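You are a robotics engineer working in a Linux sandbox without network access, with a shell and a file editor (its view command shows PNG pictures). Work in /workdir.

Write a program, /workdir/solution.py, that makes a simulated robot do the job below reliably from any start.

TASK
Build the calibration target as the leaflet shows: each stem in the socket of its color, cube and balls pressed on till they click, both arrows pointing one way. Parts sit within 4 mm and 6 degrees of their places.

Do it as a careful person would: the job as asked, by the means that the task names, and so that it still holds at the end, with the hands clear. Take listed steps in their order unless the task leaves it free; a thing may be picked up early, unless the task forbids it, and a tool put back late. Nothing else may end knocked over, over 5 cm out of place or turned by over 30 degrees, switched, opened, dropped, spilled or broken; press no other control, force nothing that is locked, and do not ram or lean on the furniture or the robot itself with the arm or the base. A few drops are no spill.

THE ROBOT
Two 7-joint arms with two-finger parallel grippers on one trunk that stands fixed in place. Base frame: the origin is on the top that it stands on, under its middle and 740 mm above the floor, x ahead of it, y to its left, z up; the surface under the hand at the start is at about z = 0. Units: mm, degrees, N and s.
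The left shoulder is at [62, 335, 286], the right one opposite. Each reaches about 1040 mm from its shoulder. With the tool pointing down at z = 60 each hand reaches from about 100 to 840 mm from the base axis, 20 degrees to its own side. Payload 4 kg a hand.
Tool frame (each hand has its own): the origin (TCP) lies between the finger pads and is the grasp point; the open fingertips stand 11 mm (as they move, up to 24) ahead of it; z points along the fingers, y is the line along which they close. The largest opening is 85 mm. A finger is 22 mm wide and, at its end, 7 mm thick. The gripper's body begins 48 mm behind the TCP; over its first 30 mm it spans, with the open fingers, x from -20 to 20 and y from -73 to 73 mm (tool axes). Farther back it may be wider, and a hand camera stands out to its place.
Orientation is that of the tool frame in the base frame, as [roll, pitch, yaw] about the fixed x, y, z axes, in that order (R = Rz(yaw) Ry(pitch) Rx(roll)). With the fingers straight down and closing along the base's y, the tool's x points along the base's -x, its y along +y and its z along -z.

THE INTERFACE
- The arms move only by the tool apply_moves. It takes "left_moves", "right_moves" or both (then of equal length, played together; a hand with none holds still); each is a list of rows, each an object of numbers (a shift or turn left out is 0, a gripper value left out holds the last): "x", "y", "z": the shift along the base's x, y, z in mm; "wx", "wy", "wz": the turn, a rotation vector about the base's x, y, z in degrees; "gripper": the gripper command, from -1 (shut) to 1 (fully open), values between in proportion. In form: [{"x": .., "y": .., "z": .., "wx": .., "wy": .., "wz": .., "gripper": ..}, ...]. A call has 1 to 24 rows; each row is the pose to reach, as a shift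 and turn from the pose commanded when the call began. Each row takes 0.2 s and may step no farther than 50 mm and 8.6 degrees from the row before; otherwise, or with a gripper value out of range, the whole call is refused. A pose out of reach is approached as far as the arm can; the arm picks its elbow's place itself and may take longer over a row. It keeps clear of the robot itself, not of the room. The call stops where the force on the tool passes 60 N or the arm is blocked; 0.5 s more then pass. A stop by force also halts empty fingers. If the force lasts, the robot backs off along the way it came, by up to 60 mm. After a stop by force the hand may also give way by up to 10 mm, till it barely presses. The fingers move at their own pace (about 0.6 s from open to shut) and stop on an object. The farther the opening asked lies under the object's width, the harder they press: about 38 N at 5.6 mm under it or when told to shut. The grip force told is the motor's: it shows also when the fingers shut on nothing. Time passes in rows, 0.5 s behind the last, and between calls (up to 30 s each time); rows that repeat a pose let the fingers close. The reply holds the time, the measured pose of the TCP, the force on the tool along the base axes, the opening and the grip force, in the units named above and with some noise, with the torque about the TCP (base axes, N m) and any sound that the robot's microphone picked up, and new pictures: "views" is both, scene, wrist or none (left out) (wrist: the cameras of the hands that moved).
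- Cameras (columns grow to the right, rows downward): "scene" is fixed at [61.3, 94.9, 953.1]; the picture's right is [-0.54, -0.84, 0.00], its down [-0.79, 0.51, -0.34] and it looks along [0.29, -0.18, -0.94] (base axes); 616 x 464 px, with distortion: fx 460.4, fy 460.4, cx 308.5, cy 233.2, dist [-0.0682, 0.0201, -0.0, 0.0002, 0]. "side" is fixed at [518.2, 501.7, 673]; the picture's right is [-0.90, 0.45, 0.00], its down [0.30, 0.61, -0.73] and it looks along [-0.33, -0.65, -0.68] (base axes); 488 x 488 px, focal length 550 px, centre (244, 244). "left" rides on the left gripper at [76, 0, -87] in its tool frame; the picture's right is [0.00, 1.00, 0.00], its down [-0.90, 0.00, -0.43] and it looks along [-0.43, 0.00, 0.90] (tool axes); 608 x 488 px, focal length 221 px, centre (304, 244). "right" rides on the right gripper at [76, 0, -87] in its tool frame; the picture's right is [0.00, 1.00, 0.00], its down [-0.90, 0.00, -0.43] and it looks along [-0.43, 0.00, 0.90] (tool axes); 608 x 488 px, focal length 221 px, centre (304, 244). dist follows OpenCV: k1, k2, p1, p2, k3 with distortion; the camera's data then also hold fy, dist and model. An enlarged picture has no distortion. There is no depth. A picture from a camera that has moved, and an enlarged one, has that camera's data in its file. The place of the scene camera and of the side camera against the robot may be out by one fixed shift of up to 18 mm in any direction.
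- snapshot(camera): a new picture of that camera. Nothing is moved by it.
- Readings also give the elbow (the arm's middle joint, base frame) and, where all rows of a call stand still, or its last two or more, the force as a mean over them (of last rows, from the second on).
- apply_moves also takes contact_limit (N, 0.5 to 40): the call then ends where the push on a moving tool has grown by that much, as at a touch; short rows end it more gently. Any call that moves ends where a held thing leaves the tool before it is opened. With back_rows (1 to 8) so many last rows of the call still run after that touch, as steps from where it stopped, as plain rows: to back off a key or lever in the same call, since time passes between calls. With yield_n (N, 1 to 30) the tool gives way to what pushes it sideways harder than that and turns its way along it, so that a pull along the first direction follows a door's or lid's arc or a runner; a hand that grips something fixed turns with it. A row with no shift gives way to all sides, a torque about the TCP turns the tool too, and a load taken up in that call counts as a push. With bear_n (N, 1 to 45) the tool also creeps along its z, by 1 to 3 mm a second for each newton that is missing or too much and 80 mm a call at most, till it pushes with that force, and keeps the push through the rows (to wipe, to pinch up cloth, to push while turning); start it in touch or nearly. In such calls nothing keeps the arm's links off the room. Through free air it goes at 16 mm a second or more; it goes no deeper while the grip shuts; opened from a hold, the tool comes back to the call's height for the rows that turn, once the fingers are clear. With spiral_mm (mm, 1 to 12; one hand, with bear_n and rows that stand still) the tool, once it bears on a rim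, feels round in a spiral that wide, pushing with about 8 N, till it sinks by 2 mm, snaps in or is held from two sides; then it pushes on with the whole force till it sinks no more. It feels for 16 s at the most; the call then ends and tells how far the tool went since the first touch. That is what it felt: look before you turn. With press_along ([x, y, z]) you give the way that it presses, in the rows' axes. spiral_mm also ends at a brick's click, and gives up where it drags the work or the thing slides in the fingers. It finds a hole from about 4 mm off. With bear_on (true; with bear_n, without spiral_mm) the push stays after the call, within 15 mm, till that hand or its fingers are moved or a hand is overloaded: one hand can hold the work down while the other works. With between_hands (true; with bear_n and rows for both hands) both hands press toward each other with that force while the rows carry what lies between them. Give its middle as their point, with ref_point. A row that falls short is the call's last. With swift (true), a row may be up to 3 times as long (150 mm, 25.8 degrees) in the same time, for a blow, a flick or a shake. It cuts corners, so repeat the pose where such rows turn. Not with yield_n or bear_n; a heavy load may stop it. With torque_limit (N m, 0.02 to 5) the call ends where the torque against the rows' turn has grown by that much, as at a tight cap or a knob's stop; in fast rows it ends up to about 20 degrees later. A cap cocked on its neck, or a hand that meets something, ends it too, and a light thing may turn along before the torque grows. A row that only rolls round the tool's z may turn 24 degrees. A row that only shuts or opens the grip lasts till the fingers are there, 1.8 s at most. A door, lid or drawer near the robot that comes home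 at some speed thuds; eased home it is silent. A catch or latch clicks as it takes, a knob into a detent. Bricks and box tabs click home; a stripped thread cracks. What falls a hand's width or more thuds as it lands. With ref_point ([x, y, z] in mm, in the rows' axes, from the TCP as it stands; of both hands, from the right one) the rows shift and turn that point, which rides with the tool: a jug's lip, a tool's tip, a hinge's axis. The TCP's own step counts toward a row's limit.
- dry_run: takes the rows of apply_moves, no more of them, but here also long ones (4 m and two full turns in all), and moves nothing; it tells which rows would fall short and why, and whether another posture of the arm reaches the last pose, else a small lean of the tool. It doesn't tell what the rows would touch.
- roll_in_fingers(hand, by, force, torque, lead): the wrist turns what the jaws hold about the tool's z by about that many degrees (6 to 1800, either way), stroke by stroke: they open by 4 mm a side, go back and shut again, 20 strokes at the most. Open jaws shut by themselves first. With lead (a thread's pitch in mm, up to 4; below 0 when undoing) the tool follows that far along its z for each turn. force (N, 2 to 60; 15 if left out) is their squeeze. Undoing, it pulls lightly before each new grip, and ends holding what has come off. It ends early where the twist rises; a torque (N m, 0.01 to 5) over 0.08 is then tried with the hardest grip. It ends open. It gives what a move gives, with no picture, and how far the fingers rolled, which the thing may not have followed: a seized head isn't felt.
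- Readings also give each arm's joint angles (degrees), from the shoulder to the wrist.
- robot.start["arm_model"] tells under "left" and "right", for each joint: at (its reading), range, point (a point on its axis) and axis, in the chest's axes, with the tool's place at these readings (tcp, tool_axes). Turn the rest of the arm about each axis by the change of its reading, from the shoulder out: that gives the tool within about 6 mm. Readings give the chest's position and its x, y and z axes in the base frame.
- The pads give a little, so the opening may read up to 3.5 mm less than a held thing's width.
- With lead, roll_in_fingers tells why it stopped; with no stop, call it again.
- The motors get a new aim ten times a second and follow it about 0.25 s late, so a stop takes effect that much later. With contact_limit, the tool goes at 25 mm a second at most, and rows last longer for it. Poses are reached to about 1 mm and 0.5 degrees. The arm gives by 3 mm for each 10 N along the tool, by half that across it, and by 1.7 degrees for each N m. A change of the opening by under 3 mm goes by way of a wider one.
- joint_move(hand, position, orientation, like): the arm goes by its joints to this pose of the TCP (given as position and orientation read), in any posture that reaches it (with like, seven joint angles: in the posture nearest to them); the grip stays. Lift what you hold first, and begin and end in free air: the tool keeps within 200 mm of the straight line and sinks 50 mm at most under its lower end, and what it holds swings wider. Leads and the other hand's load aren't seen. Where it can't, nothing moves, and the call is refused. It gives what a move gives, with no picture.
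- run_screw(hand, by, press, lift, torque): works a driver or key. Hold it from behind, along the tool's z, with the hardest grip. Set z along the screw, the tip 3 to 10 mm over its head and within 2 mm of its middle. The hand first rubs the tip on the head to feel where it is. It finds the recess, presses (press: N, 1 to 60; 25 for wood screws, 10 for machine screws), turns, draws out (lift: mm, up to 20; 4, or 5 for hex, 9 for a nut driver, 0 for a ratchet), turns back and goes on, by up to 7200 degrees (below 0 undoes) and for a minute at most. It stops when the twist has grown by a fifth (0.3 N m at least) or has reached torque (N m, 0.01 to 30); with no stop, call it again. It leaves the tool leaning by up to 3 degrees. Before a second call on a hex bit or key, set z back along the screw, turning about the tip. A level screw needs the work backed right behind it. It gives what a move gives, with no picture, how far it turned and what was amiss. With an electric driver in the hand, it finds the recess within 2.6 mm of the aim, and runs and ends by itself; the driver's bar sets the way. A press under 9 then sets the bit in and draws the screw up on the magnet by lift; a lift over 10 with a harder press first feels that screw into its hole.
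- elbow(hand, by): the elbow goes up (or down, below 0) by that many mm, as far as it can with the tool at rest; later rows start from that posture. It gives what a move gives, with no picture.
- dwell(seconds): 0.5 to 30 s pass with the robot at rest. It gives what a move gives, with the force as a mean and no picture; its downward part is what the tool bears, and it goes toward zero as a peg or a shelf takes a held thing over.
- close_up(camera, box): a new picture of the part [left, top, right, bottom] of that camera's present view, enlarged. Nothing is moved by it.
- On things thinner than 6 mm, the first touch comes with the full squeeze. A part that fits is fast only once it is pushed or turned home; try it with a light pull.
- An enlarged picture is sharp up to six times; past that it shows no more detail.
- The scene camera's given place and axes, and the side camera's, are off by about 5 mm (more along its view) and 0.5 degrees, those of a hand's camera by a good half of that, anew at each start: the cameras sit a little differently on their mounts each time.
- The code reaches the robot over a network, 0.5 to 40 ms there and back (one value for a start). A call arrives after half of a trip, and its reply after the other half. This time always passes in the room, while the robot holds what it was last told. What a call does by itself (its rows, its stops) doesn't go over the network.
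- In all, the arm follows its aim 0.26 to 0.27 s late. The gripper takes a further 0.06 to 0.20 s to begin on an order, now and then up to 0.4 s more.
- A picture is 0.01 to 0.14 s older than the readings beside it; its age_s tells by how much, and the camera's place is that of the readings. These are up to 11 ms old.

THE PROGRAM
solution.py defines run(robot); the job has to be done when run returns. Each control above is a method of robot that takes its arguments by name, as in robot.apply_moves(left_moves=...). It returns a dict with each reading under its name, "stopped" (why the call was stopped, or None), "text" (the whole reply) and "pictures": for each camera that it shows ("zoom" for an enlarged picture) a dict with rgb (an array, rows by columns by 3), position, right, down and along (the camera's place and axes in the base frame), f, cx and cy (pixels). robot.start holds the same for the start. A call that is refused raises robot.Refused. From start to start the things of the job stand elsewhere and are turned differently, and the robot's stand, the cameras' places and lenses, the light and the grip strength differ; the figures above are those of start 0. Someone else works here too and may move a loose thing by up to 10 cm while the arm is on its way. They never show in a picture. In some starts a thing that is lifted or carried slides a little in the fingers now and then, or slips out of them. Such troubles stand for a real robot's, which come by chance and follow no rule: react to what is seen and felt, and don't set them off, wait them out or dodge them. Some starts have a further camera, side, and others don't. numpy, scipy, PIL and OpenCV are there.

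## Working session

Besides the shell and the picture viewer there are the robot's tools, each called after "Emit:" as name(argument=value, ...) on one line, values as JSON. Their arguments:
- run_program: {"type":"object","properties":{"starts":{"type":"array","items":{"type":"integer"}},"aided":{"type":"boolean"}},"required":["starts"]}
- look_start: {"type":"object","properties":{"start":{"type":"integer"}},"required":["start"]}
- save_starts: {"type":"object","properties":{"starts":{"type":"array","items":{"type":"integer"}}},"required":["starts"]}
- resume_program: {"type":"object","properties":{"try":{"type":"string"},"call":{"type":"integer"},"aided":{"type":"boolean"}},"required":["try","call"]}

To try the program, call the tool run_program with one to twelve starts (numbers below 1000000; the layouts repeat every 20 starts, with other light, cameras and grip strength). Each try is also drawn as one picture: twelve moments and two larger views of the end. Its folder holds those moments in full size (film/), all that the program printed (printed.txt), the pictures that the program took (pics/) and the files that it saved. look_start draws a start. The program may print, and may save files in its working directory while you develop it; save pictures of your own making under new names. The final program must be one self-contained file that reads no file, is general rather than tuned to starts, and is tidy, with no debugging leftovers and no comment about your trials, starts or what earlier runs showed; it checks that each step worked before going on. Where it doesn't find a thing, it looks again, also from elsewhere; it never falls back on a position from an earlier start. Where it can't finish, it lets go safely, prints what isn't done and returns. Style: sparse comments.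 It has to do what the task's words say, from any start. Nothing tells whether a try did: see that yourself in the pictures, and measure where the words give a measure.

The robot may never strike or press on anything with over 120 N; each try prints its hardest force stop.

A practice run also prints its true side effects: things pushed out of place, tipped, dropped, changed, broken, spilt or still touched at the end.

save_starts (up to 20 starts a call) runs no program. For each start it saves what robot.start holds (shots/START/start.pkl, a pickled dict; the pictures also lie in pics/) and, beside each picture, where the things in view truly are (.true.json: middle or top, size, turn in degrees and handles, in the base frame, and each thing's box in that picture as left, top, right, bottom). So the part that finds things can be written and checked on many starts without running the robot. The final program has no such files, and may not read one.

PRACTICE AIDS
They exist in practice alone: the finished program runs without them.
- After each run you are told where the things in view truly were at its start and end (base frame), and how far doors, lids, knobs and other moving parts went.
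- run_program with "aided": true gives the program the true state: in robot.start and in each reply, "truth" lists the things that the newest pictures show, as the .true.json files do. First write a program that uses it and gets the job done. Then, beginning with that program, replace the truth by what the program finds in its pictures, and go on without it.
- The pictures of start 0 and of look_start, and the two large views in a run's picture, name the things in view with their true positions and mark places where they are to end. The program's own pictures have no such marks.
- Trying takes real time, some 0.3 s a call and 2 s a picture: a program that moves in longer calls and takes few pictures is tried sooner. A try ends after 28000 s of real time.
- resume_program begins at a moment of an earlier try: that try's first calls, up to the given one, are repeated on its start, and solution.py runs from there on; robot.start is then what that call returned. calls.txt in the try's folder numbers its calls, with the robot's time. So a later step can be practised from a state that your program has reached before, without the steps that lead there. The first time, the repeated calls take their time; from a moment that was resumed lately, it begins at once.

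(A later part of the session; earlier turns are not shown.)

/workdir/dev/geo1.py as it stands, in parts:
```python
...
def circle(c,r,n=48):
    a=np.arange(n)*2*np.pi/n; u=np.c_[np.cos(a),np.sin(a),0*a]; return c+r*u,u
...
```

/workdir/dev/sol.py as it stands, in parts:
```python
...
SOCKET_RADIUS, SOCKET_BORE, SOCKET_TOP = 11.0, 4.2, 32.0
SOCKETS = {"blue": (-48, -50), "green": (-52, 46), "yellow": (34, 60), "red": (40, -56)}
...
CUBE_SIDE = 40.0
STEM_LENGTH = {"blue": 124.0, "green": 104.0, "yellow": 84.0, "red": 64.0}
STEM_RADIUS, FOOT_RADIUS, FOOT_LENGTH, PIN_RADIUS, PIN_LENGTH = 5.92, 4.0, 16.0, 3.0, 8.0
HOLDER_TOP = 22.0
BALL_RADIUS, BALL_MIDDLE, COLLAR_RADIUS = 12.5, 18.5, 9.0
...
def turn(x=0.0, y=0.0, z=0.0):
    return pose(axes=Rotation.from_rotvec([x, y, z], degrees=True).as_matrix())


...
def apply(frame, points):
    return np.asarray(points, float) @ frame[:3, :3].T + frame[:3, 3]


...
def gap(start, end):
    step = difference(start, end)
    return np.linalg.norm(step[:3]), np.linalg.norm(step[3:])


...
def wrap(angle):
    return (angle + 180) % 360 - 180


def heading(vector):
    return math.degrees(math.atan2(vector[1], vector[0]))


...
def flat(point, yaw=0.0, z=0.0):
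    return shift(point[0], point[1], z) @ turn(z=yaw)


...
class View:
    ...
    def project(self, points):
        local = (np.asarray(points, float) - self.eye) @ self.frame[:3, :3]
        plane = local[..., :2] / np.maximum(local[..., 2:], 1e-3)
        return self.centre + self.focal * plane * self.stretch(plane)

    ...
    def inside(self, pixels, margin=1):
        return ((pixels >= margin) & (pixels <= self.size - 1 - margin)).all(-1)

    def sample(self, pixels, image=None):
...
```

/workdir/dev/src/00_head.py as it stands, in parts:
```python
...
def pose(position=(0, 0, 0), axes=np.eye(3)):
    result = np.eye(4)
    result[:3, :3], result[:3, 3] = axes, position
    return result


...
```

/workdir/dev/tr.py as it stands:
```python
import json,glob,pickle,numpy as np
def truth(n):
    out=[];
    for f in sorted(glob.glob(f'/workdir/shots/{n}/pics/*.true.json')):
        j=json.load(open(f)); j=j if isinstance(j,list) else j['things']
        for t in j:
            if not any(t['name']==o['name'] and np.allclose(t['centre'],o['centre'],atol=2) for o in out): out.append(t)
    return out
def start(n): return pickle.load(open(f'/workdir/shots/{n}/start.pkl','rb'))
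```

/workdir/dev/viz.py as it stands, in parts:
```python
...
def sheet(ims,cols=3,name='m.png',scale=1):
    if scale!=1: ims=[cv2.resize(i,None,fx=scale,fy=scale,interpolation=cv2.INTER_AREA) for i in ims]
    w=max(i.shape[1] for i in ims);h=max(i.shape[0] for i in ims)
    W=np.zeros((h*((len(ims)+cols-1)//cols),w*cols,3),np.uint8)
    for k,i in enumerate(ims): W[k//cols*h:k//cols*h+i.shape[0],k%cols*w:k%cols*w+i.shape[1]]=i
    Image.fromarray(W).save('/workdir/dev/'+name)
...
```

View /workdir/dev/m.png

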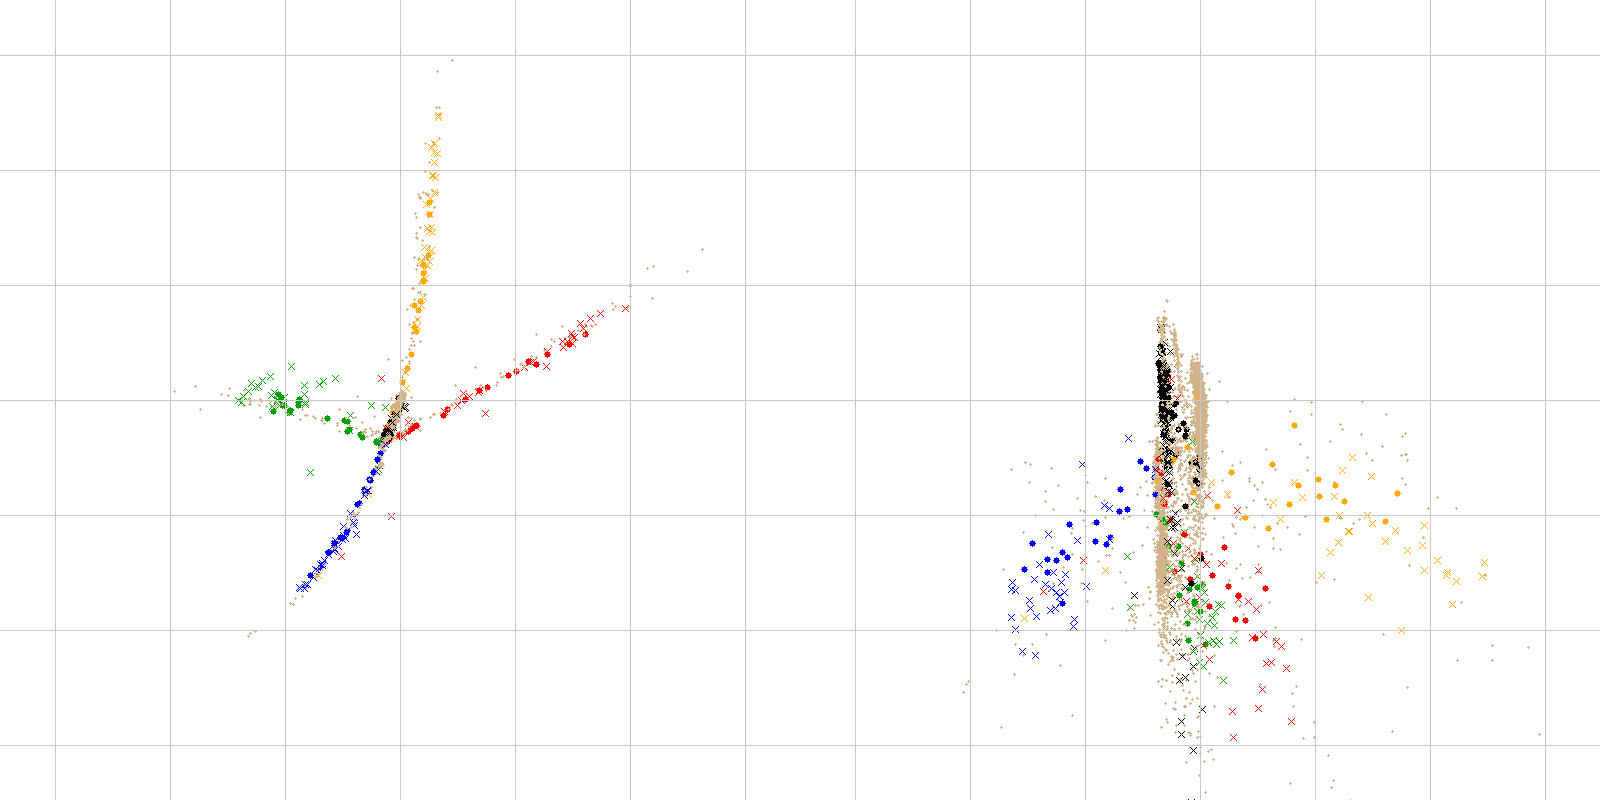

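```bash
cd /workdir/dev; cat > src/15_find.py <<'E'
# ---------------------------------------------------------------- finding things on the table

CELL = 2.5
GRID = np.stack(np.meshgrid(np.arange(-250, 850, CELL), np.arange(-750, 750, CELL), indexing="ij"), -1)
HUES = {"red": (0.87, 0.49, 0.12), "yellow": (0.15, 0.99, 0.3),
        "green": (-0.96, 0.28, 0.1), "blue": (-0.47, -0.88, 0.2)}


def ramp(values, low, high):
    return np.clip((values - low) / (high - low), 0, 1).astype(np.float32)


def on_level(points, z):
    return np.concatenate([points[..., :2], np.full_like(points[..., :1], z)], -1)


def round_mean(layer, inner, outer):
    steps = CELL * np.arange(-int(outer / CELL), int(outer / CELL) + 1)
    radius = np.hypot(*np.meshgrid(steps, steps))
    kernel = ((radius >= inner) & (radius <= outer)).astype(np.float32)
    return cv2.filter2D(layer, -1, kernel / kernel.sum())


class Overview:
    """A wide picture, read for colours and laid out over the table."""

    def __init__(self, view):
        self.view = view
        red, green, blue = np.log(view.smooth + 8).transpose(2, 0, 1)
        self.light = (red + green + blue) / 3
        self.redness, self.warmth = red - green, (red + green) / 2 - blue
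        pixels = view.project(on_level(GRID[100:300:2, 120:480:2], 0))
        warmth, redness, light = view.sample(pixels[view.inside(pixels)],
                                             np.dstack([self.warmth, self.redness, self.light])).T
        levels = np.arange(-0.1, 0.5, 0.01)
        counts = np.array([(np.abs(warmth - level) < 0.02).sum() for level in levels])
        level = levels[np.nonzero(counts >= 0.35 * counts.max())[0][-1]]
        bare = np.abs(warmth - level + 0.01) < 0.04
        self.coolness = np.median(warmth[bare]) - self.warmth
        self.light -= np.median(light[bare])
        off = np.hypot(self.coolness, self.redness - np.median(redness[bare]))
        self.table = ramp(off, 0.075, 0.05) * ramp(self.light, -1.1, -0.9)

    def colour(self, name):
        x, y, floor = HUES[name]
        along, across = x * self.redness + y * self.warmth, x * self.warmth - y * self.redness
        return ramp(along - 2 * np.abs(across), floor, floor + 0.25)

    def layer(self, image, z, grid=GRID):
        pixels = self.view.project(on_level(grid, z))
        return self.view.sample(pixels, image) * self.view.inside(pixels)


def peaks(score, least, apart=28.0, count=8):
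    """Grid indices of the highest separate peaks."""
    score, found = score.copy(), []
    while len(found) < count and score.max() > least:
        found.append(np.unravel_index(score.argmax(), score.shape))
        score[np.linalg.norm(GRID - GRID[found[-1]], axis=-1) < apart] = 0
    return found


def agreed(scores):
    """Sums the cameras' scores, allowing for their small errors."""
    return sum(0.5 * score + 0.5 * round_mean(cv2.dilate(score, np.ones((7, 7))), 0, 6) for score in scores)


def find_base(overviews):
    best, found = 1.8, None
    for overview in overviews:
        layers = {name: round_mean(overview.layer(overview.colour(name), SOCKET_TOP), 0, 9) for name in SOCKETS}
        for yaw in range(0, 360, 4):
            score = 0
            for name, socket in SOCKETS.items():
                cells = np.round(apply(turn(z=yaw), (*socket, 0))[:2] / CELL).astype(int)
                score = score + np.roll(np.minimum(1.5 * layers[name], 0.9 + 0.1 * layers[name]), -cells, (0, 1))
            if score.max() > best:
                best, found = score.max(), flat(GRID[np.unravel_index(score.argmax(), score.shape)], yaw)
    return found


def find_cubes(overviews):
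    """Poses of code faces on the table; the turn is known to a quarter only."""
    steps = CELL / 3 * np.arange(-34, 35)
    x, y = np.meshgrid(steps, steps, indexing="ij")
    yaws, scores = np.arange(0, 90, 7.5), []
    layers = [overview.layer(np.exp(overview.light), CUBE_SIDE) for overview in overviews]
    for yaw in np.radians(yaws):
        size = np.maximum(abs(x * math.cos(yaw) + y * math.sin(yaw)), abs(y * math.cos(yaw) - x * math.sin(yaw)))
        margin, frame = (cv2.resize(np.float32((size > low) & (size < high)), (23, 23), interpolation=cv2.INTER_AREA)
                         for low, high in ((15, 19), (10, 13)))
        views = []
        for layer in layers:
            means = [cv2.filter2D(layer, -1, part / part.sum()) for part in (margin, frame)]
            spread = cv2.filter2D(layer ** 2, -1, margin / margin.sum()) - means[0] ** 2
            views.append(ramp(means[0] - means[1] - np.sqrt(np.maximum(spread, 0)), 0.05, 0.6))
        scores.append(agreed(views))
    scores = np.array(scores)
    return [flat(GRID[at], yaws[scores[:, at[0], at[1]].argmax()]) for at in peaks(scores.max(0), 0.15)]


def find_stems(overviews, colour):
    length, scores = STEM_LENGTH[colour], []
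    foot = HOLDER_TOP - FOOT_LENGTH
    for overview in overviews:
        image = overview.colour(colour)
        layers = [overview.layer(image, z) for z in np.linspace(HOLDER_TOP + 4, foot + length - 12, 5)]
        body = np.mean(layers, 0)
        scores.append(ramp(round_mean(body, 0, 4) - round_mean(body, 12, 16), 0.15, 0.8))
    return [flat(GRID[at], z=foot) for at in peaks(agreed(scores), 0.15)]


def find_balls(overviews):
    scores = []
    for overview in overviews:
        grey = ramp(overview.coolness, 0.04, 0.11) * ramp(overview.coolness, 0.3, 0.24) * ramp(overview.light, -0.9, -0.6)
        inner, table = overview.layer(np.dstack([grey, overview.table]).sum(-1) * 0 + grey, BALL_MIDDLE), overview.layer(overview.table, BALL_MIDDLE)
        scores.append(ramp(round_mean(inner, 0, 9), 0.3, 0.9) * ramp(round_mean(table, 16, 23), 0.3, 0.8))
    return [flat(GRID[at]) for at in peaks(agreed(scores), 0.15, 24.0)]


def relief(overviews):
    """An upper bound of the height of what stands on the table."""
    grid, height = GRID[::3, ::3], 0.0
    solid = np.ones(grid.shape[:2], bool)
    for z in range(5, 270, 15):
        for overview in overviews:
            solid &= overview.layer(overview.table, z, grid) < 0.5
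        height = height + 15.0 * solid
    return np.kron(height, np.ones((3, 3)))[:len(GRID), :GRID.shape[1]]


E
cat src/[0-5]*.py > sol.py
cat > t3.py <<'E'
from viz import *
from tr import *
import time,sys
for n in range(20):
    s=start(n);T=truth(n); t0=time.time()
    O=[Overview(View(s['pictures'][c])) for c in sys.argv[1].split(',')]
    def err(P,name): return min([np.hypot(*(P[:2,3]-t['centre'][:2])) for t in T if t['name']==name]+[999])
    B=find_base(O); tb=[t for t in T if t['name']=='target base'][0]
    o=f'{n:2d} base '+('None' if B is None else '%2.0f %3.0f'%(err(B,'target base'),wrap(heading(B[:3,0])-tb['yaw']+90)))
    C=find_cubes(O); tc=[t for t in T if t['name']=='code cube'][0]
    o+=' cube '+str([round(err(c,'code cube')) for c in C])+(' %2.0f'%((heading(C[0][:3,0])-tc['yaw']+45)%90-45) if C else '')
    for c in SOCKETS: o+=' '+c[0]+str([round(err(p,c+' stem')) for p in find_stems(O,c) if B is None or gap(p,B)[0]>88])
    o+=' balls '+str([round(err(p,'marker ball')) for p in find_balls(O)])
    print(o,'%.1f'%(time.time()-t0))
E
python3 t3.py scene; python3 t3.py scene,left,right
```

```text
 0 base  0   0 cube [8, 583, 478, 638]  4 b[2, 27] g[2, 407, 441] y[0, 275] r[1, 300, 537, 401, 970, 466, 929] balls [8, 6, 2, 6, 501, 324, 345, 389] 1.2
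 1 base  4   1 cube [9, 489, 588, 455]  4 b[5] g[4] y[3, 424] r[5, 283, 388, 476, 395] balls [12, 13, 9, 8, 124, 70, 91, 274] 1.1
 2 base 12   1 cube [14, 429, 708, 535] -1 b[12, 26] g[10] y[12, 383, 293, 356] r[13, 343, 423, 919] balls [22, 18, 20, 16, 266, 409, 79, 218] 1.2
 3 base  9   0 cube [9, 512, 591, 572, 460, 791] -2 b[7] g[7, 36] y[8, 432, 357] r[8, 377, 426, 587, 481, 537] balls [4, 4, 5, 4, 312, 277, 459, 95] 1.1
 4 base  4   0 cube [4, 468, 441, 542, 529] -2 b[5] g[8] y[5, 256, 182] r[5, 241, 319, 455, 999, 349, 908] balls [12, 8, 9, 231, 182, 295, 257, 113] 1.1
 5 base 13   2 cube [11, 654, 549]  1 b[14] g[12, 544, 579] y[13, 402, 335] r[16, 405, 475, 622, 578, 521] balls [17, 17, 17, 16, 573, 389, 425, 448] 1.1
 6 base  6  -1 cube [6, 463] -1 b[5] g[6] y[4, 309] r[7, 294, 428, 925, 999, 481] balls [13, 10, 11, 8, 358, 154, 166, 354] 1.1
 7 base  7   1 cube [10, 385] -2 b[9] g[7, 27] y[7, 443, 421] r[393, 9, 435, 584, 483, 950, 529] balls [4, 4, 4, 2, 252, 268, 138, 103] 1.1
 8 base  5   0 cube [8, 608, 744, 676, 544]  2 b[4, 24] g[4, 26, 370, 349] y[1, 271, 299] r[4, 292, 288, 362, 414] balls [12, 8, 10, 7, 158, 150, 125, 121] 1.1
 9 base  6  -1 cube [7, 610, 547, 483, 436, 574, 679]  1 b[7, 32, 26] g[5, 29, 29] y[7, 270] r[7, 272, 286, 334, 382] balls [13, 13, 12, 10, 382, 377, 50, 86] 1.1
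10 base 15   1 cube [18]  2 b[16] g[406] y[15, 227] r[18, 281] balls [24, 22, 23, 24, 197, 353, 334, 97] 1.1
11 base  4  -1 cube [7, 679, 745] -2 b[7, 26, 33] g[10, 22] y[7, 328, 303] r[7, 278, 332, 999, 473, 366, 999] balls [10, 10, 8, 6, 165, 138, 109, 110] 1.1
12 base 11  -1 cube [12, 377]  2 b[11] g[] y[11, 358, 293] r[9, 347, 397, 991, 997, 999, 969] balls [4, 5, 5, 7, 396, 394, 591, 54] 1.2
13 base  9   2 cube [4] -2 b[12] g[16, 429] y[316, 11] r[13, 337, 391, 435, 515, 555] balls [5, 6, 2, 5, 313, 327, 513, 136] 1.2
14 base  6   0 cube [9, 444]  4 b[4, 33, 26] g[4, 33, 24] y[5, 283] r[4, 300, 390, 999, 517, 983, 965] balls [5, 4, 1, 6, 143, 90, 231, 54] 1.2
15 base 12  -1 cube [11, 602, 651, 660, 437, 617, 464] -2 b[7, 999, 31] g[7, 32, 28] y[6, 397, 375] r[9, 363, 344, 999, 450, 999, 999] balls [8, 15, 17, 16, 354, 155, 132, 147] 1.3
16 base  4  -1 cube [5, 364, 508]  2 b[2, 29, 28] g[4] y[4, 294, 230] r[5, 241, 273, 999, 999, 999, 981] balls [10, 9, 568, 368, 159, 369, 137, 108] 1.1
17 base 16   2 cube [14]  1 b[] g[] y[294, 13] r[284, 461, 10, 500] balls [7, 8, 10, 10, 141, 100, 277, 255] 1.1
18 base  2   0 cube [8, 634, 561, 500, 587]  3 b[2, 31] g[3, 30, 585, 563] y[3, 479] r[0, 478, 483, 689, 566, 623] balls [6, 2, 4, 6, 109, 200, 268, 62] 1.1
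19 base  4   1 cube [6, 538, 634, 710] -2 b[6, 34, 23] g[8, 20] y[7, 264] r[6, 227, 427, 999, 979, 999, 319] balls [6, 10, 9, 6, 430, 383, 138, 524] 1.2
 0 base  0   0 cube [1, 583, 490, 478, 638, 607]  4 b[2, 27] g[1, 337, 345, 356, 375, 518] y[2, 278, 255, 313, 230, 250] r[296, 1, 456, 466, 312, 366, 985] balls [2, 6, 1, 324, 303, 386, 347, 8] 3.3
 1 base  2   1 cube [3, 520, 406, 489, 588, 526, 455] -4 b[5, 417] g[4, 229, 459, 414] y[3, 404, 424, 512] r[280, 5, 388, 380, 438, 434, 476] balls [5, 12, 13, 9, 104, 130, 349, 128] 3.0
 2 base 12   1 cube [14, 429, 708, 535] -1 b[12, 19, 42, 49, 26] g[13, 17, 44, 47] y[12, 16, 290, 383, 377, 356] r[338, 9, 423, 195, 546, 424, 500] balls [6, 18, 14, 16, 84, 266, 124, 409] 2.9
 3 base  9   0 cube [9, 512, 427, 591, 572, 460, 791, 867] -2 b[7] g[7, 501, 36, 547] y[8, 430, 432, 357] r[376, 427, 8, 511, 585, 702, 428] balls [4, 5, 4, 71, 4, 246, 20, 430] 3.0
 4 base  4   0 cube [4, 468, 525, 441, 408, 529, 544] -2 b[5, 139, 28] g[8, 404, 342, 321, 375] y[1, 224, 182, 30, 256, 29, 251] r[239, 5, 362, 319, 407, 444, 286] balls [1, 7, 227, 183, 334, 81, 12, 299] 3.1
 5 base 13   2 cube [11, 704, 654, 549]  1 b[7, 21, 32, 36] g[12, 544, 667, 579, 728] y[5, 340, 402, 466, 504] r[407, 11, 475, 999, 394, 586, 948] balls [8, 6, 4, 6, 388, 365, 76, 402] 2.9
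 6 base  6  -1 cube [5, 46, 455, 474, 463, 423] -1 b[5] g[6] y[4, 305, 472, 463, 442, 171] r[290, 7, 428, 916, 527, 444, 954] balls [4, 156, 2, 354, 13, 10, 86, 85] 2.7
 7 base  7   1 cube [5, 385, 41, 333] -2 b[7, 23, 356] g[9, 21, 424, 38] y[6, 489, 461, 447, 420, 443] r[391, 4, 435, 946, 584, 458, 557] balls [4, 2, 7, 13, 104, 103, 137, 293] 2.6
 8 base  5   0 cube [8, 852, 880, 608, 744, 676, 837, 544]  2 b[3, 41, 72, 25] g[3, 458, 416, 26, 370, 27, 349] y[2, 268, 29, 318, 321, 299, 299] r[1, 288, 288, 482, 305, 338, 320] balls [5, 3, 2, 5, 351, 417, 363, 543] 2.6
 9 base  5  -1 cube [1, 571, 571, 610, 618, 395, 547, 570]  1 b[7, 32, 26, 461, 372] g[5, 29, 29, 352, 340, 369, 387] y[4, 29, 295, 301, 308, 31] r[273, 4, 326, 286, 454, 999, 339] balls [4, 6, 378, 377, 88, 62, 13, 13] 2.6
10 base 15   1 cube [3, 411]  2 b[15] g[1, 433, 407, 406, 383, 31] y[1, 29, 226, 291, 29, 227] r[288, 14, 281, 989, 592, 344, 15] balls [9, 9, 10, 8, 208, 95, 344, 102] 2.7
11 base  4  -1 cube [7, 536, 679, 745, 622] -2 b[5, 27, 31, 190] g[6, 23, 27, 424, 32] y[5, 329, 328, 303, 25, 248] r[277, 4, 344, 332, 426, 999, 999] balls [5, 6, 10, 52, 10, 324, 400, 513] 2.6
12 base 11  -1 cube [2, 278, 377]  2 b[4, 25, 32, 365, 417] g[5, 40, 485, 452, 457] y[2, 334, 296, 281, 363, 28] r[339, 9, 397, 366, 456, 999, 951] balls [4, 5, 393, 4, 5, 396, 97, 53] 2.6
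13 base  9   2 cube [4, 536, 526] -2 b[12, 366, 348] g[422, 16, 429, 405] y[332, 316, 11, 377, 346] r[337, 428, 13, 324, 391, 515, 505] balls [8, 8, 2, 7, 98, 82, 313, 368] 2.6
14 base  6   0 cube [8, 46, 38, 444]  4 b[4, 32, 33, 29, 26] g[4, 32, 29, 505, 33] y[5, 280, 327, 463, 426, 253] r[5, 300, 390, 999, 999, 609, 517] balls [4, 5, 4, 1, 143, 94, 232, 135] 2.6
15 base 12  -1 cube [11, 602, 651, 660, 437, 617, 153, 464] -2 b[7, 418, 378, 999, 463, 31] g[7, 32, 289, 378, 345, 355] y[6, 365, 182, 354, 375, 397, 459] r[5, 352, 564, 582, 344, 999, 383] balls [9, 6, 6, 9, 155, 154, 353, 16] 2.6
16 base  4  -1 cube [1, 39, 548, 364, 508]  2 b[2, 276, 258, 29, 28] g[1, 276, 28, 28] y[242, 4, 232, 313, 294, 284] r[241, 999, 0, 295, 220, 361, 273] balls [5, 4, 109, 150, 10, 4, 132, 125] 2.6
17 base 16   2 cube [4, 556, 685, 647]  1 b[] g[389] y[291, 411, 267, 13] r[280, 396, 451, 417, 461, 493, 10] balls [6, 6, 8, 8, 69, 124, 251, 123] 2.6
18 base  2   0 cube [8, 634, 561, 500, 587]  3 b[2, 28, 415, 31, 29] g[3, 28, 29, 585, 563] y[3, 170, 479] r[477, 0, 483, 717, 689, 566, 556] balls [6, 4, 6, 2, 109, 64, 201, 142] 2.7
19 base  9   1 cube [6, 42, 476, 538, 584, 634, 710] -2 b[6, 313, 34, 23] g[1, 446] y[5, 245, 264, 170, 275] r[221, 2, 348, 302, 953, 999] balls [7, 6, 417, 382, 6, 10, 245, 519] 2.6
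```

```bash
cd /workdir/dev; python3 - <<'E'
p='src/15_find.py'; s=open(p).read()
s=s.replace('''        return self.view.sample(pixels, image) * self.view.inside(pixels)
''','''        return self.view.sample(pixels, image) * self.view.inside(pixels)

    def bare_around(self, z, inner, outer):
        """How far bare table surrounds each place; it tells things from pictures of them."""
        return round_mean(self.layer(self.table, z), inner, outer)
''')
s=s.replace('''    layers = [overview.layer(np.exp(overview.light), CUBE_SIDE) for overview in overviews]
''','''    layers = [(overview.layer(np.exp(overview.light), CUBE_SIDE), ramp(overview.bare_around(20, 35, 50), 0.2, 0.6))
              for overview in overviews]
''').replace("for layer in layers:\n            means","for layer, free in layers:\n            means").replace("views.append(ramp(means[0]","views.append(free * ramp(means[0]")
s=s.replace("scores.append(ramp(round_mean(body, 0, 4) - round_mean(body, 12, 16), 0.15, 0.8))","""free = ramp(overview.bare_around(HOLDER_TOP, 36, 55), 0.15, 0.4)
        scores.append(free * ramp(round_mean(body, 0, 4) - round_mean(body, 12, 16), 0.15, 0.8))""")
s=s[:s.index("        inner, table = ")]+'''        free = ramp(overview.bare_around(BALL_MIDDLE, 17, 24), 0.5, 0.85)
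        scores.append(free * ramp(round_mean(overview.layer(grey, BALL_MIDDLE), 0, 10), 0.45, 0.9))
'''+s[s.index("    return [flat(GRID[at]) for at in peaks(agreed(scores), 0.15, 24.0)]"):]
open(p,'w').write(s)
E
cat src/[0-5]*.py > sol.py
cat > t3.py <<'E'
from viz import *
from tr import *
import time,sys,sol
op=sol.peaks; SC=[]
def pk(score,*a,**k):
    r=op(score,*a,**k); SC[:]=[score[x] for x in r]; return r
sol.peaks=pk
for n in range(20):
    s=start(n);T=truth(n); t0=time.time()
    O=[Overview(View(s['pictures'][c])) for c in sys.argv[1].split(',')]
    def err(P,name): return min([np.hypot(*(P[:2,3]-t['centre'][:2])) for t in T if t['name']==name]+[999])
    B=find_base(O)
    def rep(C,name):
        r=[(err(c,name),x) for c,x in zip(C,SC) if gap(c,B)[0]>88]
        return ','.join('%.0f'%(10*x) for e,x in r if e<26)+'/'+','.join('%.0f'%(10*x)+('n' if e<60 else '') for e,x in r if e>=26)
    o=f'{n:2d} cube '+rep(find_cubes(O),'code cube')
    for c in SOCKETS: o+='  '+c[0]+' '+rep(find_stems(O,c),c+' stem')
    o+='  balls '+rep(find_balls(O),'marker ball')
    print(o)
E
python3 t3.py scene; python3 t3.py left,right
```

```text
 0 cube 6/  b 9/  g 10/  y 10/  r 10/5  balls 10,10,10,10,2/4,3,3
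 1 cube 6/  b 6/  g 6/  y 6/  r 10/4  balls 10,10,10,10/3,2,2,2
 2 cube 9/  b 9/2n  g 8/  y 10/2  r 10/4  balls 10,10,10,10/4,4,3,3
 3 cube 9/  b 5/  g 9/2n  y 9/2  r 10/6  balls 10,10,10,10/3,3,2,2
 4 cube 8/  b 6/  g 6/  y 10/2  r 10/6,3  balls 10,10,10/3,2,2,2,2
 5 cube 6/  b 9/  g 9/  y 10/3  r 10/5  balls 10,10,10,10/4,4,3,3
 6 cube 7/  b 5/  g 9/  y 10/4  r 10/5,3  balls 10,10,10,10/2,2,2,2
 7 cube 5/  b 3/  g 5/2n  y 8/  r 9/6  balls 10,10,10,10/3,3,3,3
 8 cube 8/  b 9,2/  g 9,2/  y 10/4  r 10/6,3  balls 10,10,10,10/4,3,3,3
 9 cube 7/  b 9,4/4n  g 8/4n,3n  y 10/  r 10/6,3  balls 10,10,10,10,2/2,2,2
10 cube 6/  b 7/  g /  y 9/  r 10/  balls 10,10,10,10,2/3,3,3
11 cube 5/  b 7,3/3n  g 6,4/  y 10/  r 10/5  balls 10,10,10,10/3,3,3,3
12 cube 5/  b 6/  g /  y 9/2  r 10/5  balls 10,10,10,10/3,3,2,2n
13 cube 6/  b 5/  g 5/2  y 5/5  r 10/8  balls 10,10,10,10/3,2,2,2
14 cube 8/  b 10,2/3n  g 9,2/3n  y 10/3  r 10/4,2  balls 10,10,10,10,2/3,3,2n
15 cube 8/  b 9/2n  g 10/3n,2n  y 10/2  r 10/5,3  balls 10,10,10,10/3,3,3,3
16 cube 6/  b 7/2n,2n  g 5/  y 9/2  r 10/5,2  balls 10,10/2,2,2,2,2,2
17 cube 9/  b /  g /  y 2/7  r 4/7  balls 10,10,10,10/4,3,3,3
18 cube 7/  b 8/2n  g 7/2n  y 9/  r 10/5,3  balls 10,10,10,10/3,3,2,2
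19 cube 6/  b 7,2/2n  g 6,2/  y 9/  r 10/5  balls 10,10,10,10/4,3,2,2
 0 cube 9/  b 8/  g 9,2/  y 10/  r 10/8  balls 20,20,8,4,3/4,3,2
 1 cube 9/  b /  g /2  y /  r /5  balls 16,2/2,2,2,2,2,2
 2 cube /  b 10/5n,5n,2n  g 11/4n,3n  y 15/3n,2  r 9/7,6,2  balls 20,10,10,10/4,4,4,3
 3 cube /  b /  g /  y /9  r /9,7,2  balls 20,20,19,2,2,2,2/3
 4 cube /  b 2/4,2,2  g /9,2  y 19/4n,3n,2  r /13,4  balls 18,10,2,2/4,3
 5 cube 3/  b 8,2/  g /  y 10/  r 5/5  balls 19,18,14,10,3/3,3,3n
 6 cube 13/2n  b /  g /  y /6  r /7  balls 20,3,3/3,3,2,2,2
 7 cube 12/2n  b 5/2  g 9,4/3n,3  y 9/  r 10/9  balls 20,20,15,3,3/3,3,2
 8 cube /  b 7/3n,2  g 9,2/  y 14/5n,3n,3  r 11/12,10,2,2n,2  balls 10,10,10,10,2,2/3,2
 9 cube 10/  b /2  g 4/  y 11,4/5n  r 6/6  balls 19,10/4,3,3,3,3n,2
10 cube 15/  b /  g 9/2n  y 15/8,7n,3,3n,2n  r 10/8,8,2,2,2  balls 20,20,20,19,4,3,3/5
11 cube /  b /2  g 8,2/3n,3  y 6/  r 4/9,2  balls 20,10,10,3,2/2n,2,2
12 cube 16/  b 8/3n  g 4/2n,2  y 10/3,2  r 5/9  balls 20,10,3,2/3,3,2,2
13 cube /  b /  g /3  y /  r /9,2  balls 13,10,10,2,2,2/3,3
14 cube 11/2n,2n  b 10/5n,2n  g 9/5n,4n,3,2  y 10/3,2  r 10/4  balls 20,10,10,10,3/3,3,3
15 cube /2  b /  g 6/2  y 2/5  r 10/9  balls 20,14,10,10/5,4,3,3
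16 cube 18/4n  b /  g 5/4n,2  y /3,3,2  r /9  balls 20,10,9/3,3,3,3,3
17 cube 9/  b /  g /3  y /5  r /10  balls 20,20,20,20,3/3n,3n,3
18 cube 8/  b 10/3n,3,2,2n  g 10,5/3n  y 10/  r 10/6  balls 20,20,20,10,3,3/3,3
19 cube 4/3n  b /2  g 3/2,2  y 7/2  r 10/7  balls 10,10,2,2/5,3,3,2
```

```bash
cd /workdir/dev; cat > t4.py <<'E'
from viz import *
from tr import *
ims=[]
for n,c in((13,'scene'),(17,'scene'),(8,'left')):
    s=start(n); o=Overview(View(s['pictures'][c])); im=o.view.rgb.copy()
    for col,k in(('red',(255,0,255)),('yellow',(0,255,255))):
        for p in find_stems([o],col):
            for z in(22,70): cv2.circle(im,tuple(o.view.project(on_level(p[:3,3][None],z))[0].astype(int)),6,k,1)
    ims.append(im)
for n,c in((13,'scene'),(17,'scene'),(8,'left')):
    s=start(n); o=Overview(View(s['pictures'][c]))
    ims.append(np.uint8(255*np.dstack([o.colour('red'),o.table*.5+.5*o.colour('yellow'),o.colour('blue')])))
sheet(ims,3)
E
python3 t4.py
```

```text
(no output)
```

View /workdir/dev/m.png

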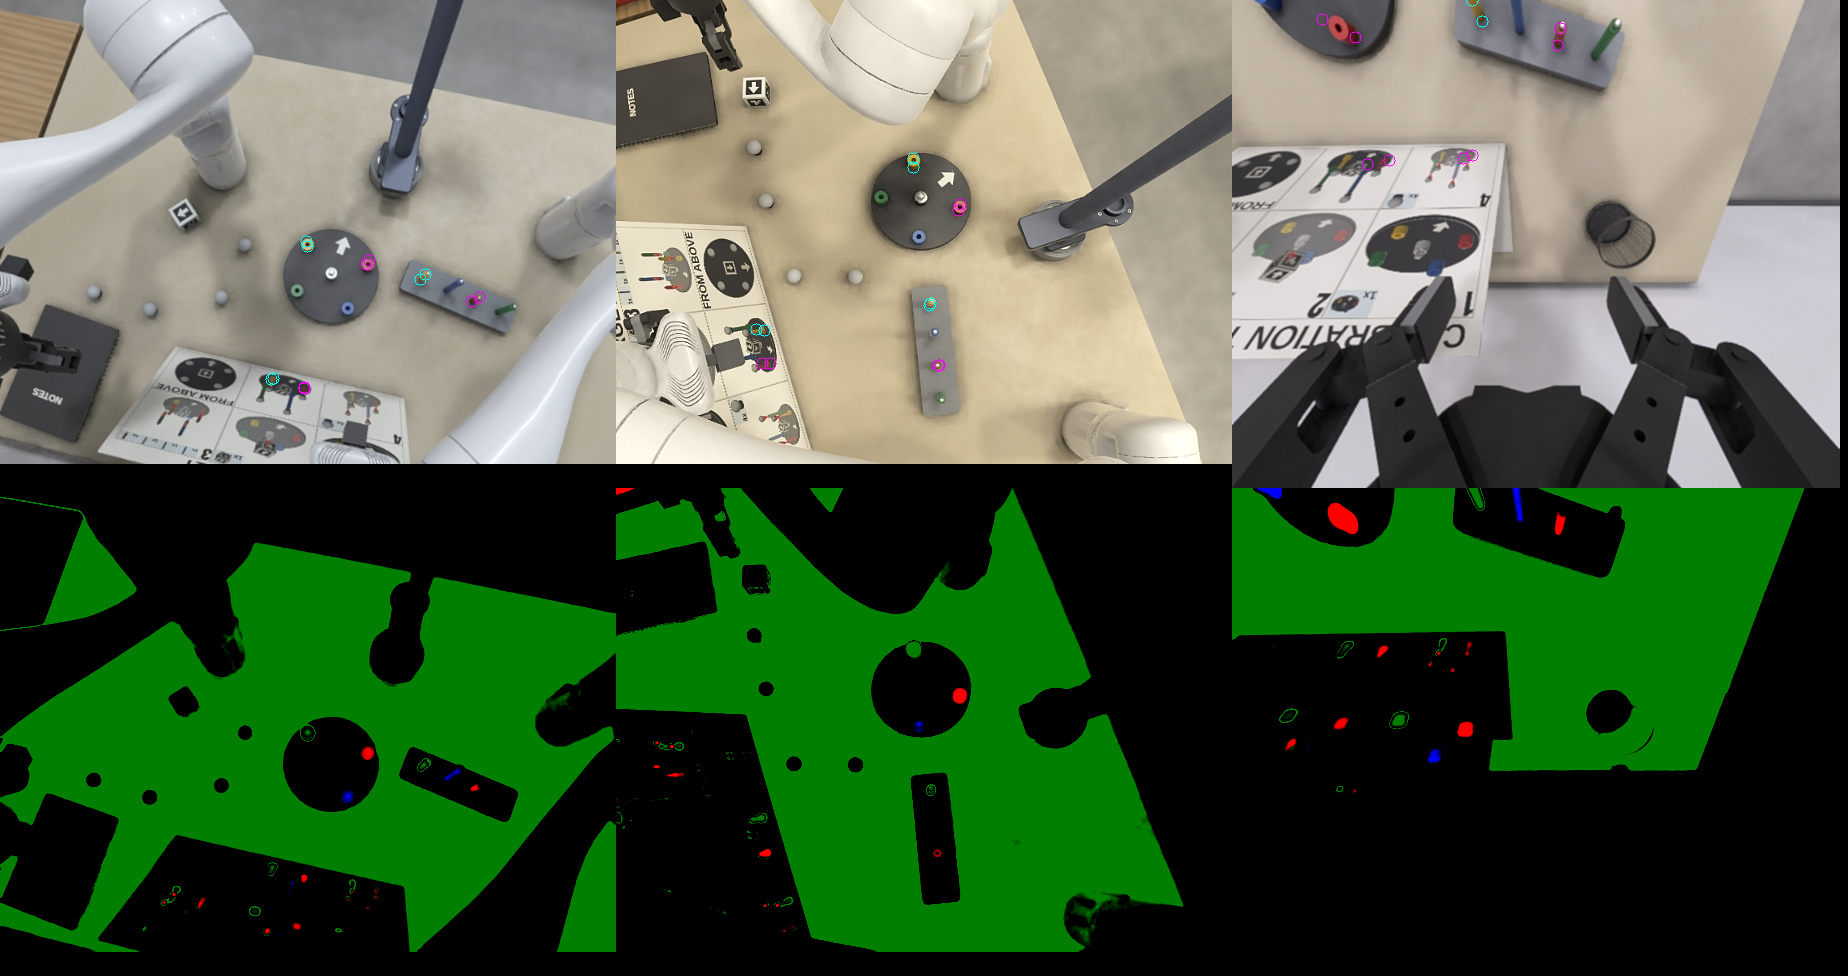

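```bash
cd /workdir/dev; python3 - <<'E'
p='src/15_find.py'; s=open(p).read()
s=s.replace('''        """How far bare table surrounds each place; it tells things from pictures of them."""
''','')
s=s.replace("""free = ramp(overview.bare_around(HOLDER_TOP, 36, 55), 0.15, 0.4)
        scores.append(free *""","""bulky = round_mean(np.float32(overview.bare_around(HOLDER_TOP, 0, 55) < 0.01), 0, 52) > 0.002
        scores.append(~bulky *""")
s=s.replace("peaks(agreed(scores), 0.15, 24.0)","peaks(agreed(scores), 0.55, 24.0)").replace("for at in peaks(agreed(scores), 0.15)]","for at in peaks(agreed(scores), 0.25, 45.0)]").replace("peaks(scores.max(0), 0.15)","peaks(scores.max(0), 0.25, 50.0)")
open(p,'w').write(s)
E
cat src/[0-5]*.py > sol.py; python3 t3.py scene,left,right; cat ../runs/009_start15/calls.txt | head -12; python3 - <<'E'
import pickle
f=open('/workdir/runs/009_start15/rec.pkl','rb')
k=0
while True:
    try: n,kw,r=pickle.load(f)
    except EOFError: break
    if n in('joint_move',) and k<1: print(r['text']); k+=1
E
grep -h -A8 "fall short" ../runs/00*/printed.txt | cut -c1-400 | head -30
```

```text
 0 cube 11/  b 17/3  g 18/  y 19/  r 20/4  balls 30,30,17,10/6
 1 cube 10/  b 6/  g 6/  y 6/  r 10/  balls 24,10,10,10/
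 2 cube 9/  b 18/5n  g 15/3n  y 21/  r 13/5,3,3,3  balls 29,20,20,20/7,6
 3 cube 9/  b 5/  g 9/  y 9/  r 10/3  balls 29,28,28,10/
 4 cube 8/  b 6/  g 6/3  y 26/3  r 10/4  balls 28,20,10/6,6
 5 cube 6/  b 15/  g 9/  y 14/3  r 10/  balls 29,28,22,19/
 6 cube 16/  b 5/  g 9/  y 10/9  r 10/  balls 30,10,10,10/
 7 cube 14/  b 9/  g 13/3  y 16/  r 16/6,3,3  balls 30,29,25,11/
 8 cube 8/  b 12/3  g 17/  y 19/5  r 20/4,3  balls 20,20,20,20/
 9 cube 13/  b 9/  g 11/  y 19/3n  r 12/3  balls 29,20,10,10/
10 cube 15/  b 7/  g 9/  y 17/4n  r 13/  balls 26,26,24,23,6/
11 cube 5/  b 7/  g 6/3  y 10/  r 10/  balls 30,20,20,10/
12 cube 17/  b 12/  g /  y 13/4  r 10/  balls 29,20,10,10/
13 cube 6/  b 5/  g 5/3  y 5/  r 10/6,4,3  balls 23,20,20,10/
14 cube 18/  b 19/  g 18/3n  y 20/3,3  r 20/  balls 30,20,20,20/6
15 cube 8/  b 9/  g 13/3  y 11/5  r 19/3  balls 27,20,19,18,7/7,6
16 cube 21/  b 7/  g 5/  y 9/3,3  r 10/  balls 30,10,10,9/
17 cube 11/  b /  g /3  y /8,3  r 4/3  balls 28,27,27,26/
18 cube 14/  b 18/  g 17/  y 18/  r 20/  balls 30,30,30,20/6
19 cube 6/  b 7/  g 7/  y 11/  r 17/  balls 20,20,10,10/6
1 1.6 s apply_moves
2 3.5 s apply_moves
3 9.1 s joint_move
4 11.8 s joint_move
5 15.3 s apply_moves
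6 17.3 s apply_moves
7 17.3 s close_up
8 20.7 s apply_moves
9 20.7 s close_up
10 24.1 s apply_moves
11 24.1 s close_up
12 24.2 s close_up
time: 9.1
left_position: [380.0, 380.0, 379.8]
left_orientation: [179.9, 0.2, -90.3]
left_wrist_force: [0.1, -0.5, 0.1]
left_moment: [0.0, 0.0, 0.01]
left_width: 85.5
left_grasp_force: 0.1
left_joint angles: [7.6, 0.9, 16.9, 92.2, 0.0, 86.9, 99.6]
left_elbow: [68.7, 335.6, 705.4]
right_position: [456.6, -62.0, 379.8]
right_orientation: [180.0, 0.1, 179.9]
right_wrist_force: [-0.3, 0.4, 1.2]
right_moment: [0.02, -0.02, 0.01]
right_width: 85.2
right_grasp_force: 0.1
right_joint angles: [20.8, 24.8, -23.1, 63.4, 9.6, 93.5, 138.6]
right_elbow: [223.1, -272.9, 669.7]
chest position: [0.1, -0.0, 285.7]
chest axes: [[1.0, 0.0, 0.0], [0.0, 1.0, 0.0], [0.0, 0.0, 1.0]]
{'stopped': None, 'text': "right hand would fall short: row 1 (row 1: the arm would meet the robot's body; short by 33.0 mm and 0.0 degrees; no clear posture reaches the last pose from here; it does with the tool turned by [0.0, 15.0, 0.0] degrees about the base axes)", 'right hand would fall short': "row 1 (row 1: the arm would meet the robot's body; short by 33.0 mm and 0.0 degrees; no clear pos
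right hand would fall short: row 1 (row 1: joint 4 at its end (1 is at the shoulder); short by 106.0 mm and 0.0 degrees; no clear posture reaches the last pose from here; it does with the tool turned by [0.0, -15.0, 0.0] degrees about the base axes)
right hand would fall short: row 1 (row 1: the arm would meet the robot's body; short by 65.0 mm and 0.0 degrees; no clear posture reaches the last pose from here; it does with the tool turned by [-30.0, 0.0, 0.0] degrees about the base axes)
right hand would fall short: row 1 (row 1: joint 6, 7 at its end (1 is at the shoulder); short by 1.0 mm and 45.0 degrees; another posture of the arm reaches the last pose)
```

```bash
cd /workdir/dev; python3 - <<'E'
from viz import *
from tr import *
for n in (0,2,13):
    s=start(n); ch=pose(s['chest position'],np.array(s['chest axes']).T)
    for a in('left','right'):
        m=s['arm_model'][a]; print(n,a,apply(ch,m['point'])[[0,1,3,5]].round(0).tolist(),m['tcp'])
    print(s['chest position'],s['chest axes'])
print(m['range'])
E
ls ../runs/009_start15/pics | head -8; cat ../runs/009_start15/pics/$(ls ../runs/009_start15/pics | grep json | grep zoom | head -1); ls ../runs/009_start15
```

```text
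0 left [[60.0, 330.0, 158.0], [62.0, 335.0, 286.0], [139.0, 299.0, 698.0], [366.0, 86.0, 654.0]] [366.2, 86.1, 58.2]
0 right [[60.0, -330.0, 158.0], [57.0, -335.0, 286.0], [242.0, -450.0, 646.0], [508.0, -296.0, 576.0]] [507.9, -295.8, -19.1]
[0.1, 0.0, 285.8] [[1.0, 0.0, 0.0], [0.0, 1.0, 0.0], [0.0, 0.0, 1.0]]
2 left [[60.0, 330.0, 158.0], [59.0, 335.0, 286.0], [231.0, 364.0, 669.0], [493.0, 228.0, 562.0]] [493.3, 227.9, -33.4]
2 right [[60.0, -330.0, 158.0], [62.0, -335.0, 286.0], [142.0, -297.0, 697.0], [368.0, -81.0, 659.0]] [367.4, -80.9, 64.0]
[-0.0, 0.0, 285.8] [[1.0, 0.0, 0.0], [0.0, 1.0, 0.0], [0.0, 0.0, 1.0]]
13 left [[60.0, 330.0, 157.0], [63.0, 335.0, 286.0], [301.0, 185.0, 598.0], [543.0, -16.0, 595.0]] [543.2, -16.0, -0.1]
13 right [[60.0, -330.0, 157.0], [63.0, -334.0, 286.0], [198.0, -227.0, 670.0], [452.0, -411.0, 654.0]] [452.8, -411.0, 58.4]
[0.0, -0.0, 285.7] [[1.0, -0.0004, 0.0], [0.0004, 1.0, 0.0], [0.0, 0.0, 1.0]]
[[-175.0, 175.0], [-126.0, 126.0], [-175.0, 175.0], [2.0, 145.0], [-175.0, 175.0], [-117.0, 117.0], [-175.0, 175.0]]
000_left.json
000_left.png
000_right.json
000_right.png
000_scene.json
000_scene.png
000_side.json
000_side.png
{"position": [281.3, 132.8, 207.0], "right": [0.7661, 0.6428, -0.0], "down": [0.5802, -0.6915, 0.4303], "along": [0.2766, -0.3297, -0.9027], "f": 406.4, "cx": 303.1, "cy": 268.9, "age_s": 0.036}ballin.pkl
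calls.txt
cubein.pkl
cubeon.pkl
film
film.png
pics
pin.pkl
post.pkl
printed.txt
rec.pkl
side0.pkl
side1.pkl
side2.pkl
solution.py
stem0.pkl
stemin.pkl
stemon.pkl
stempose.pkl
```

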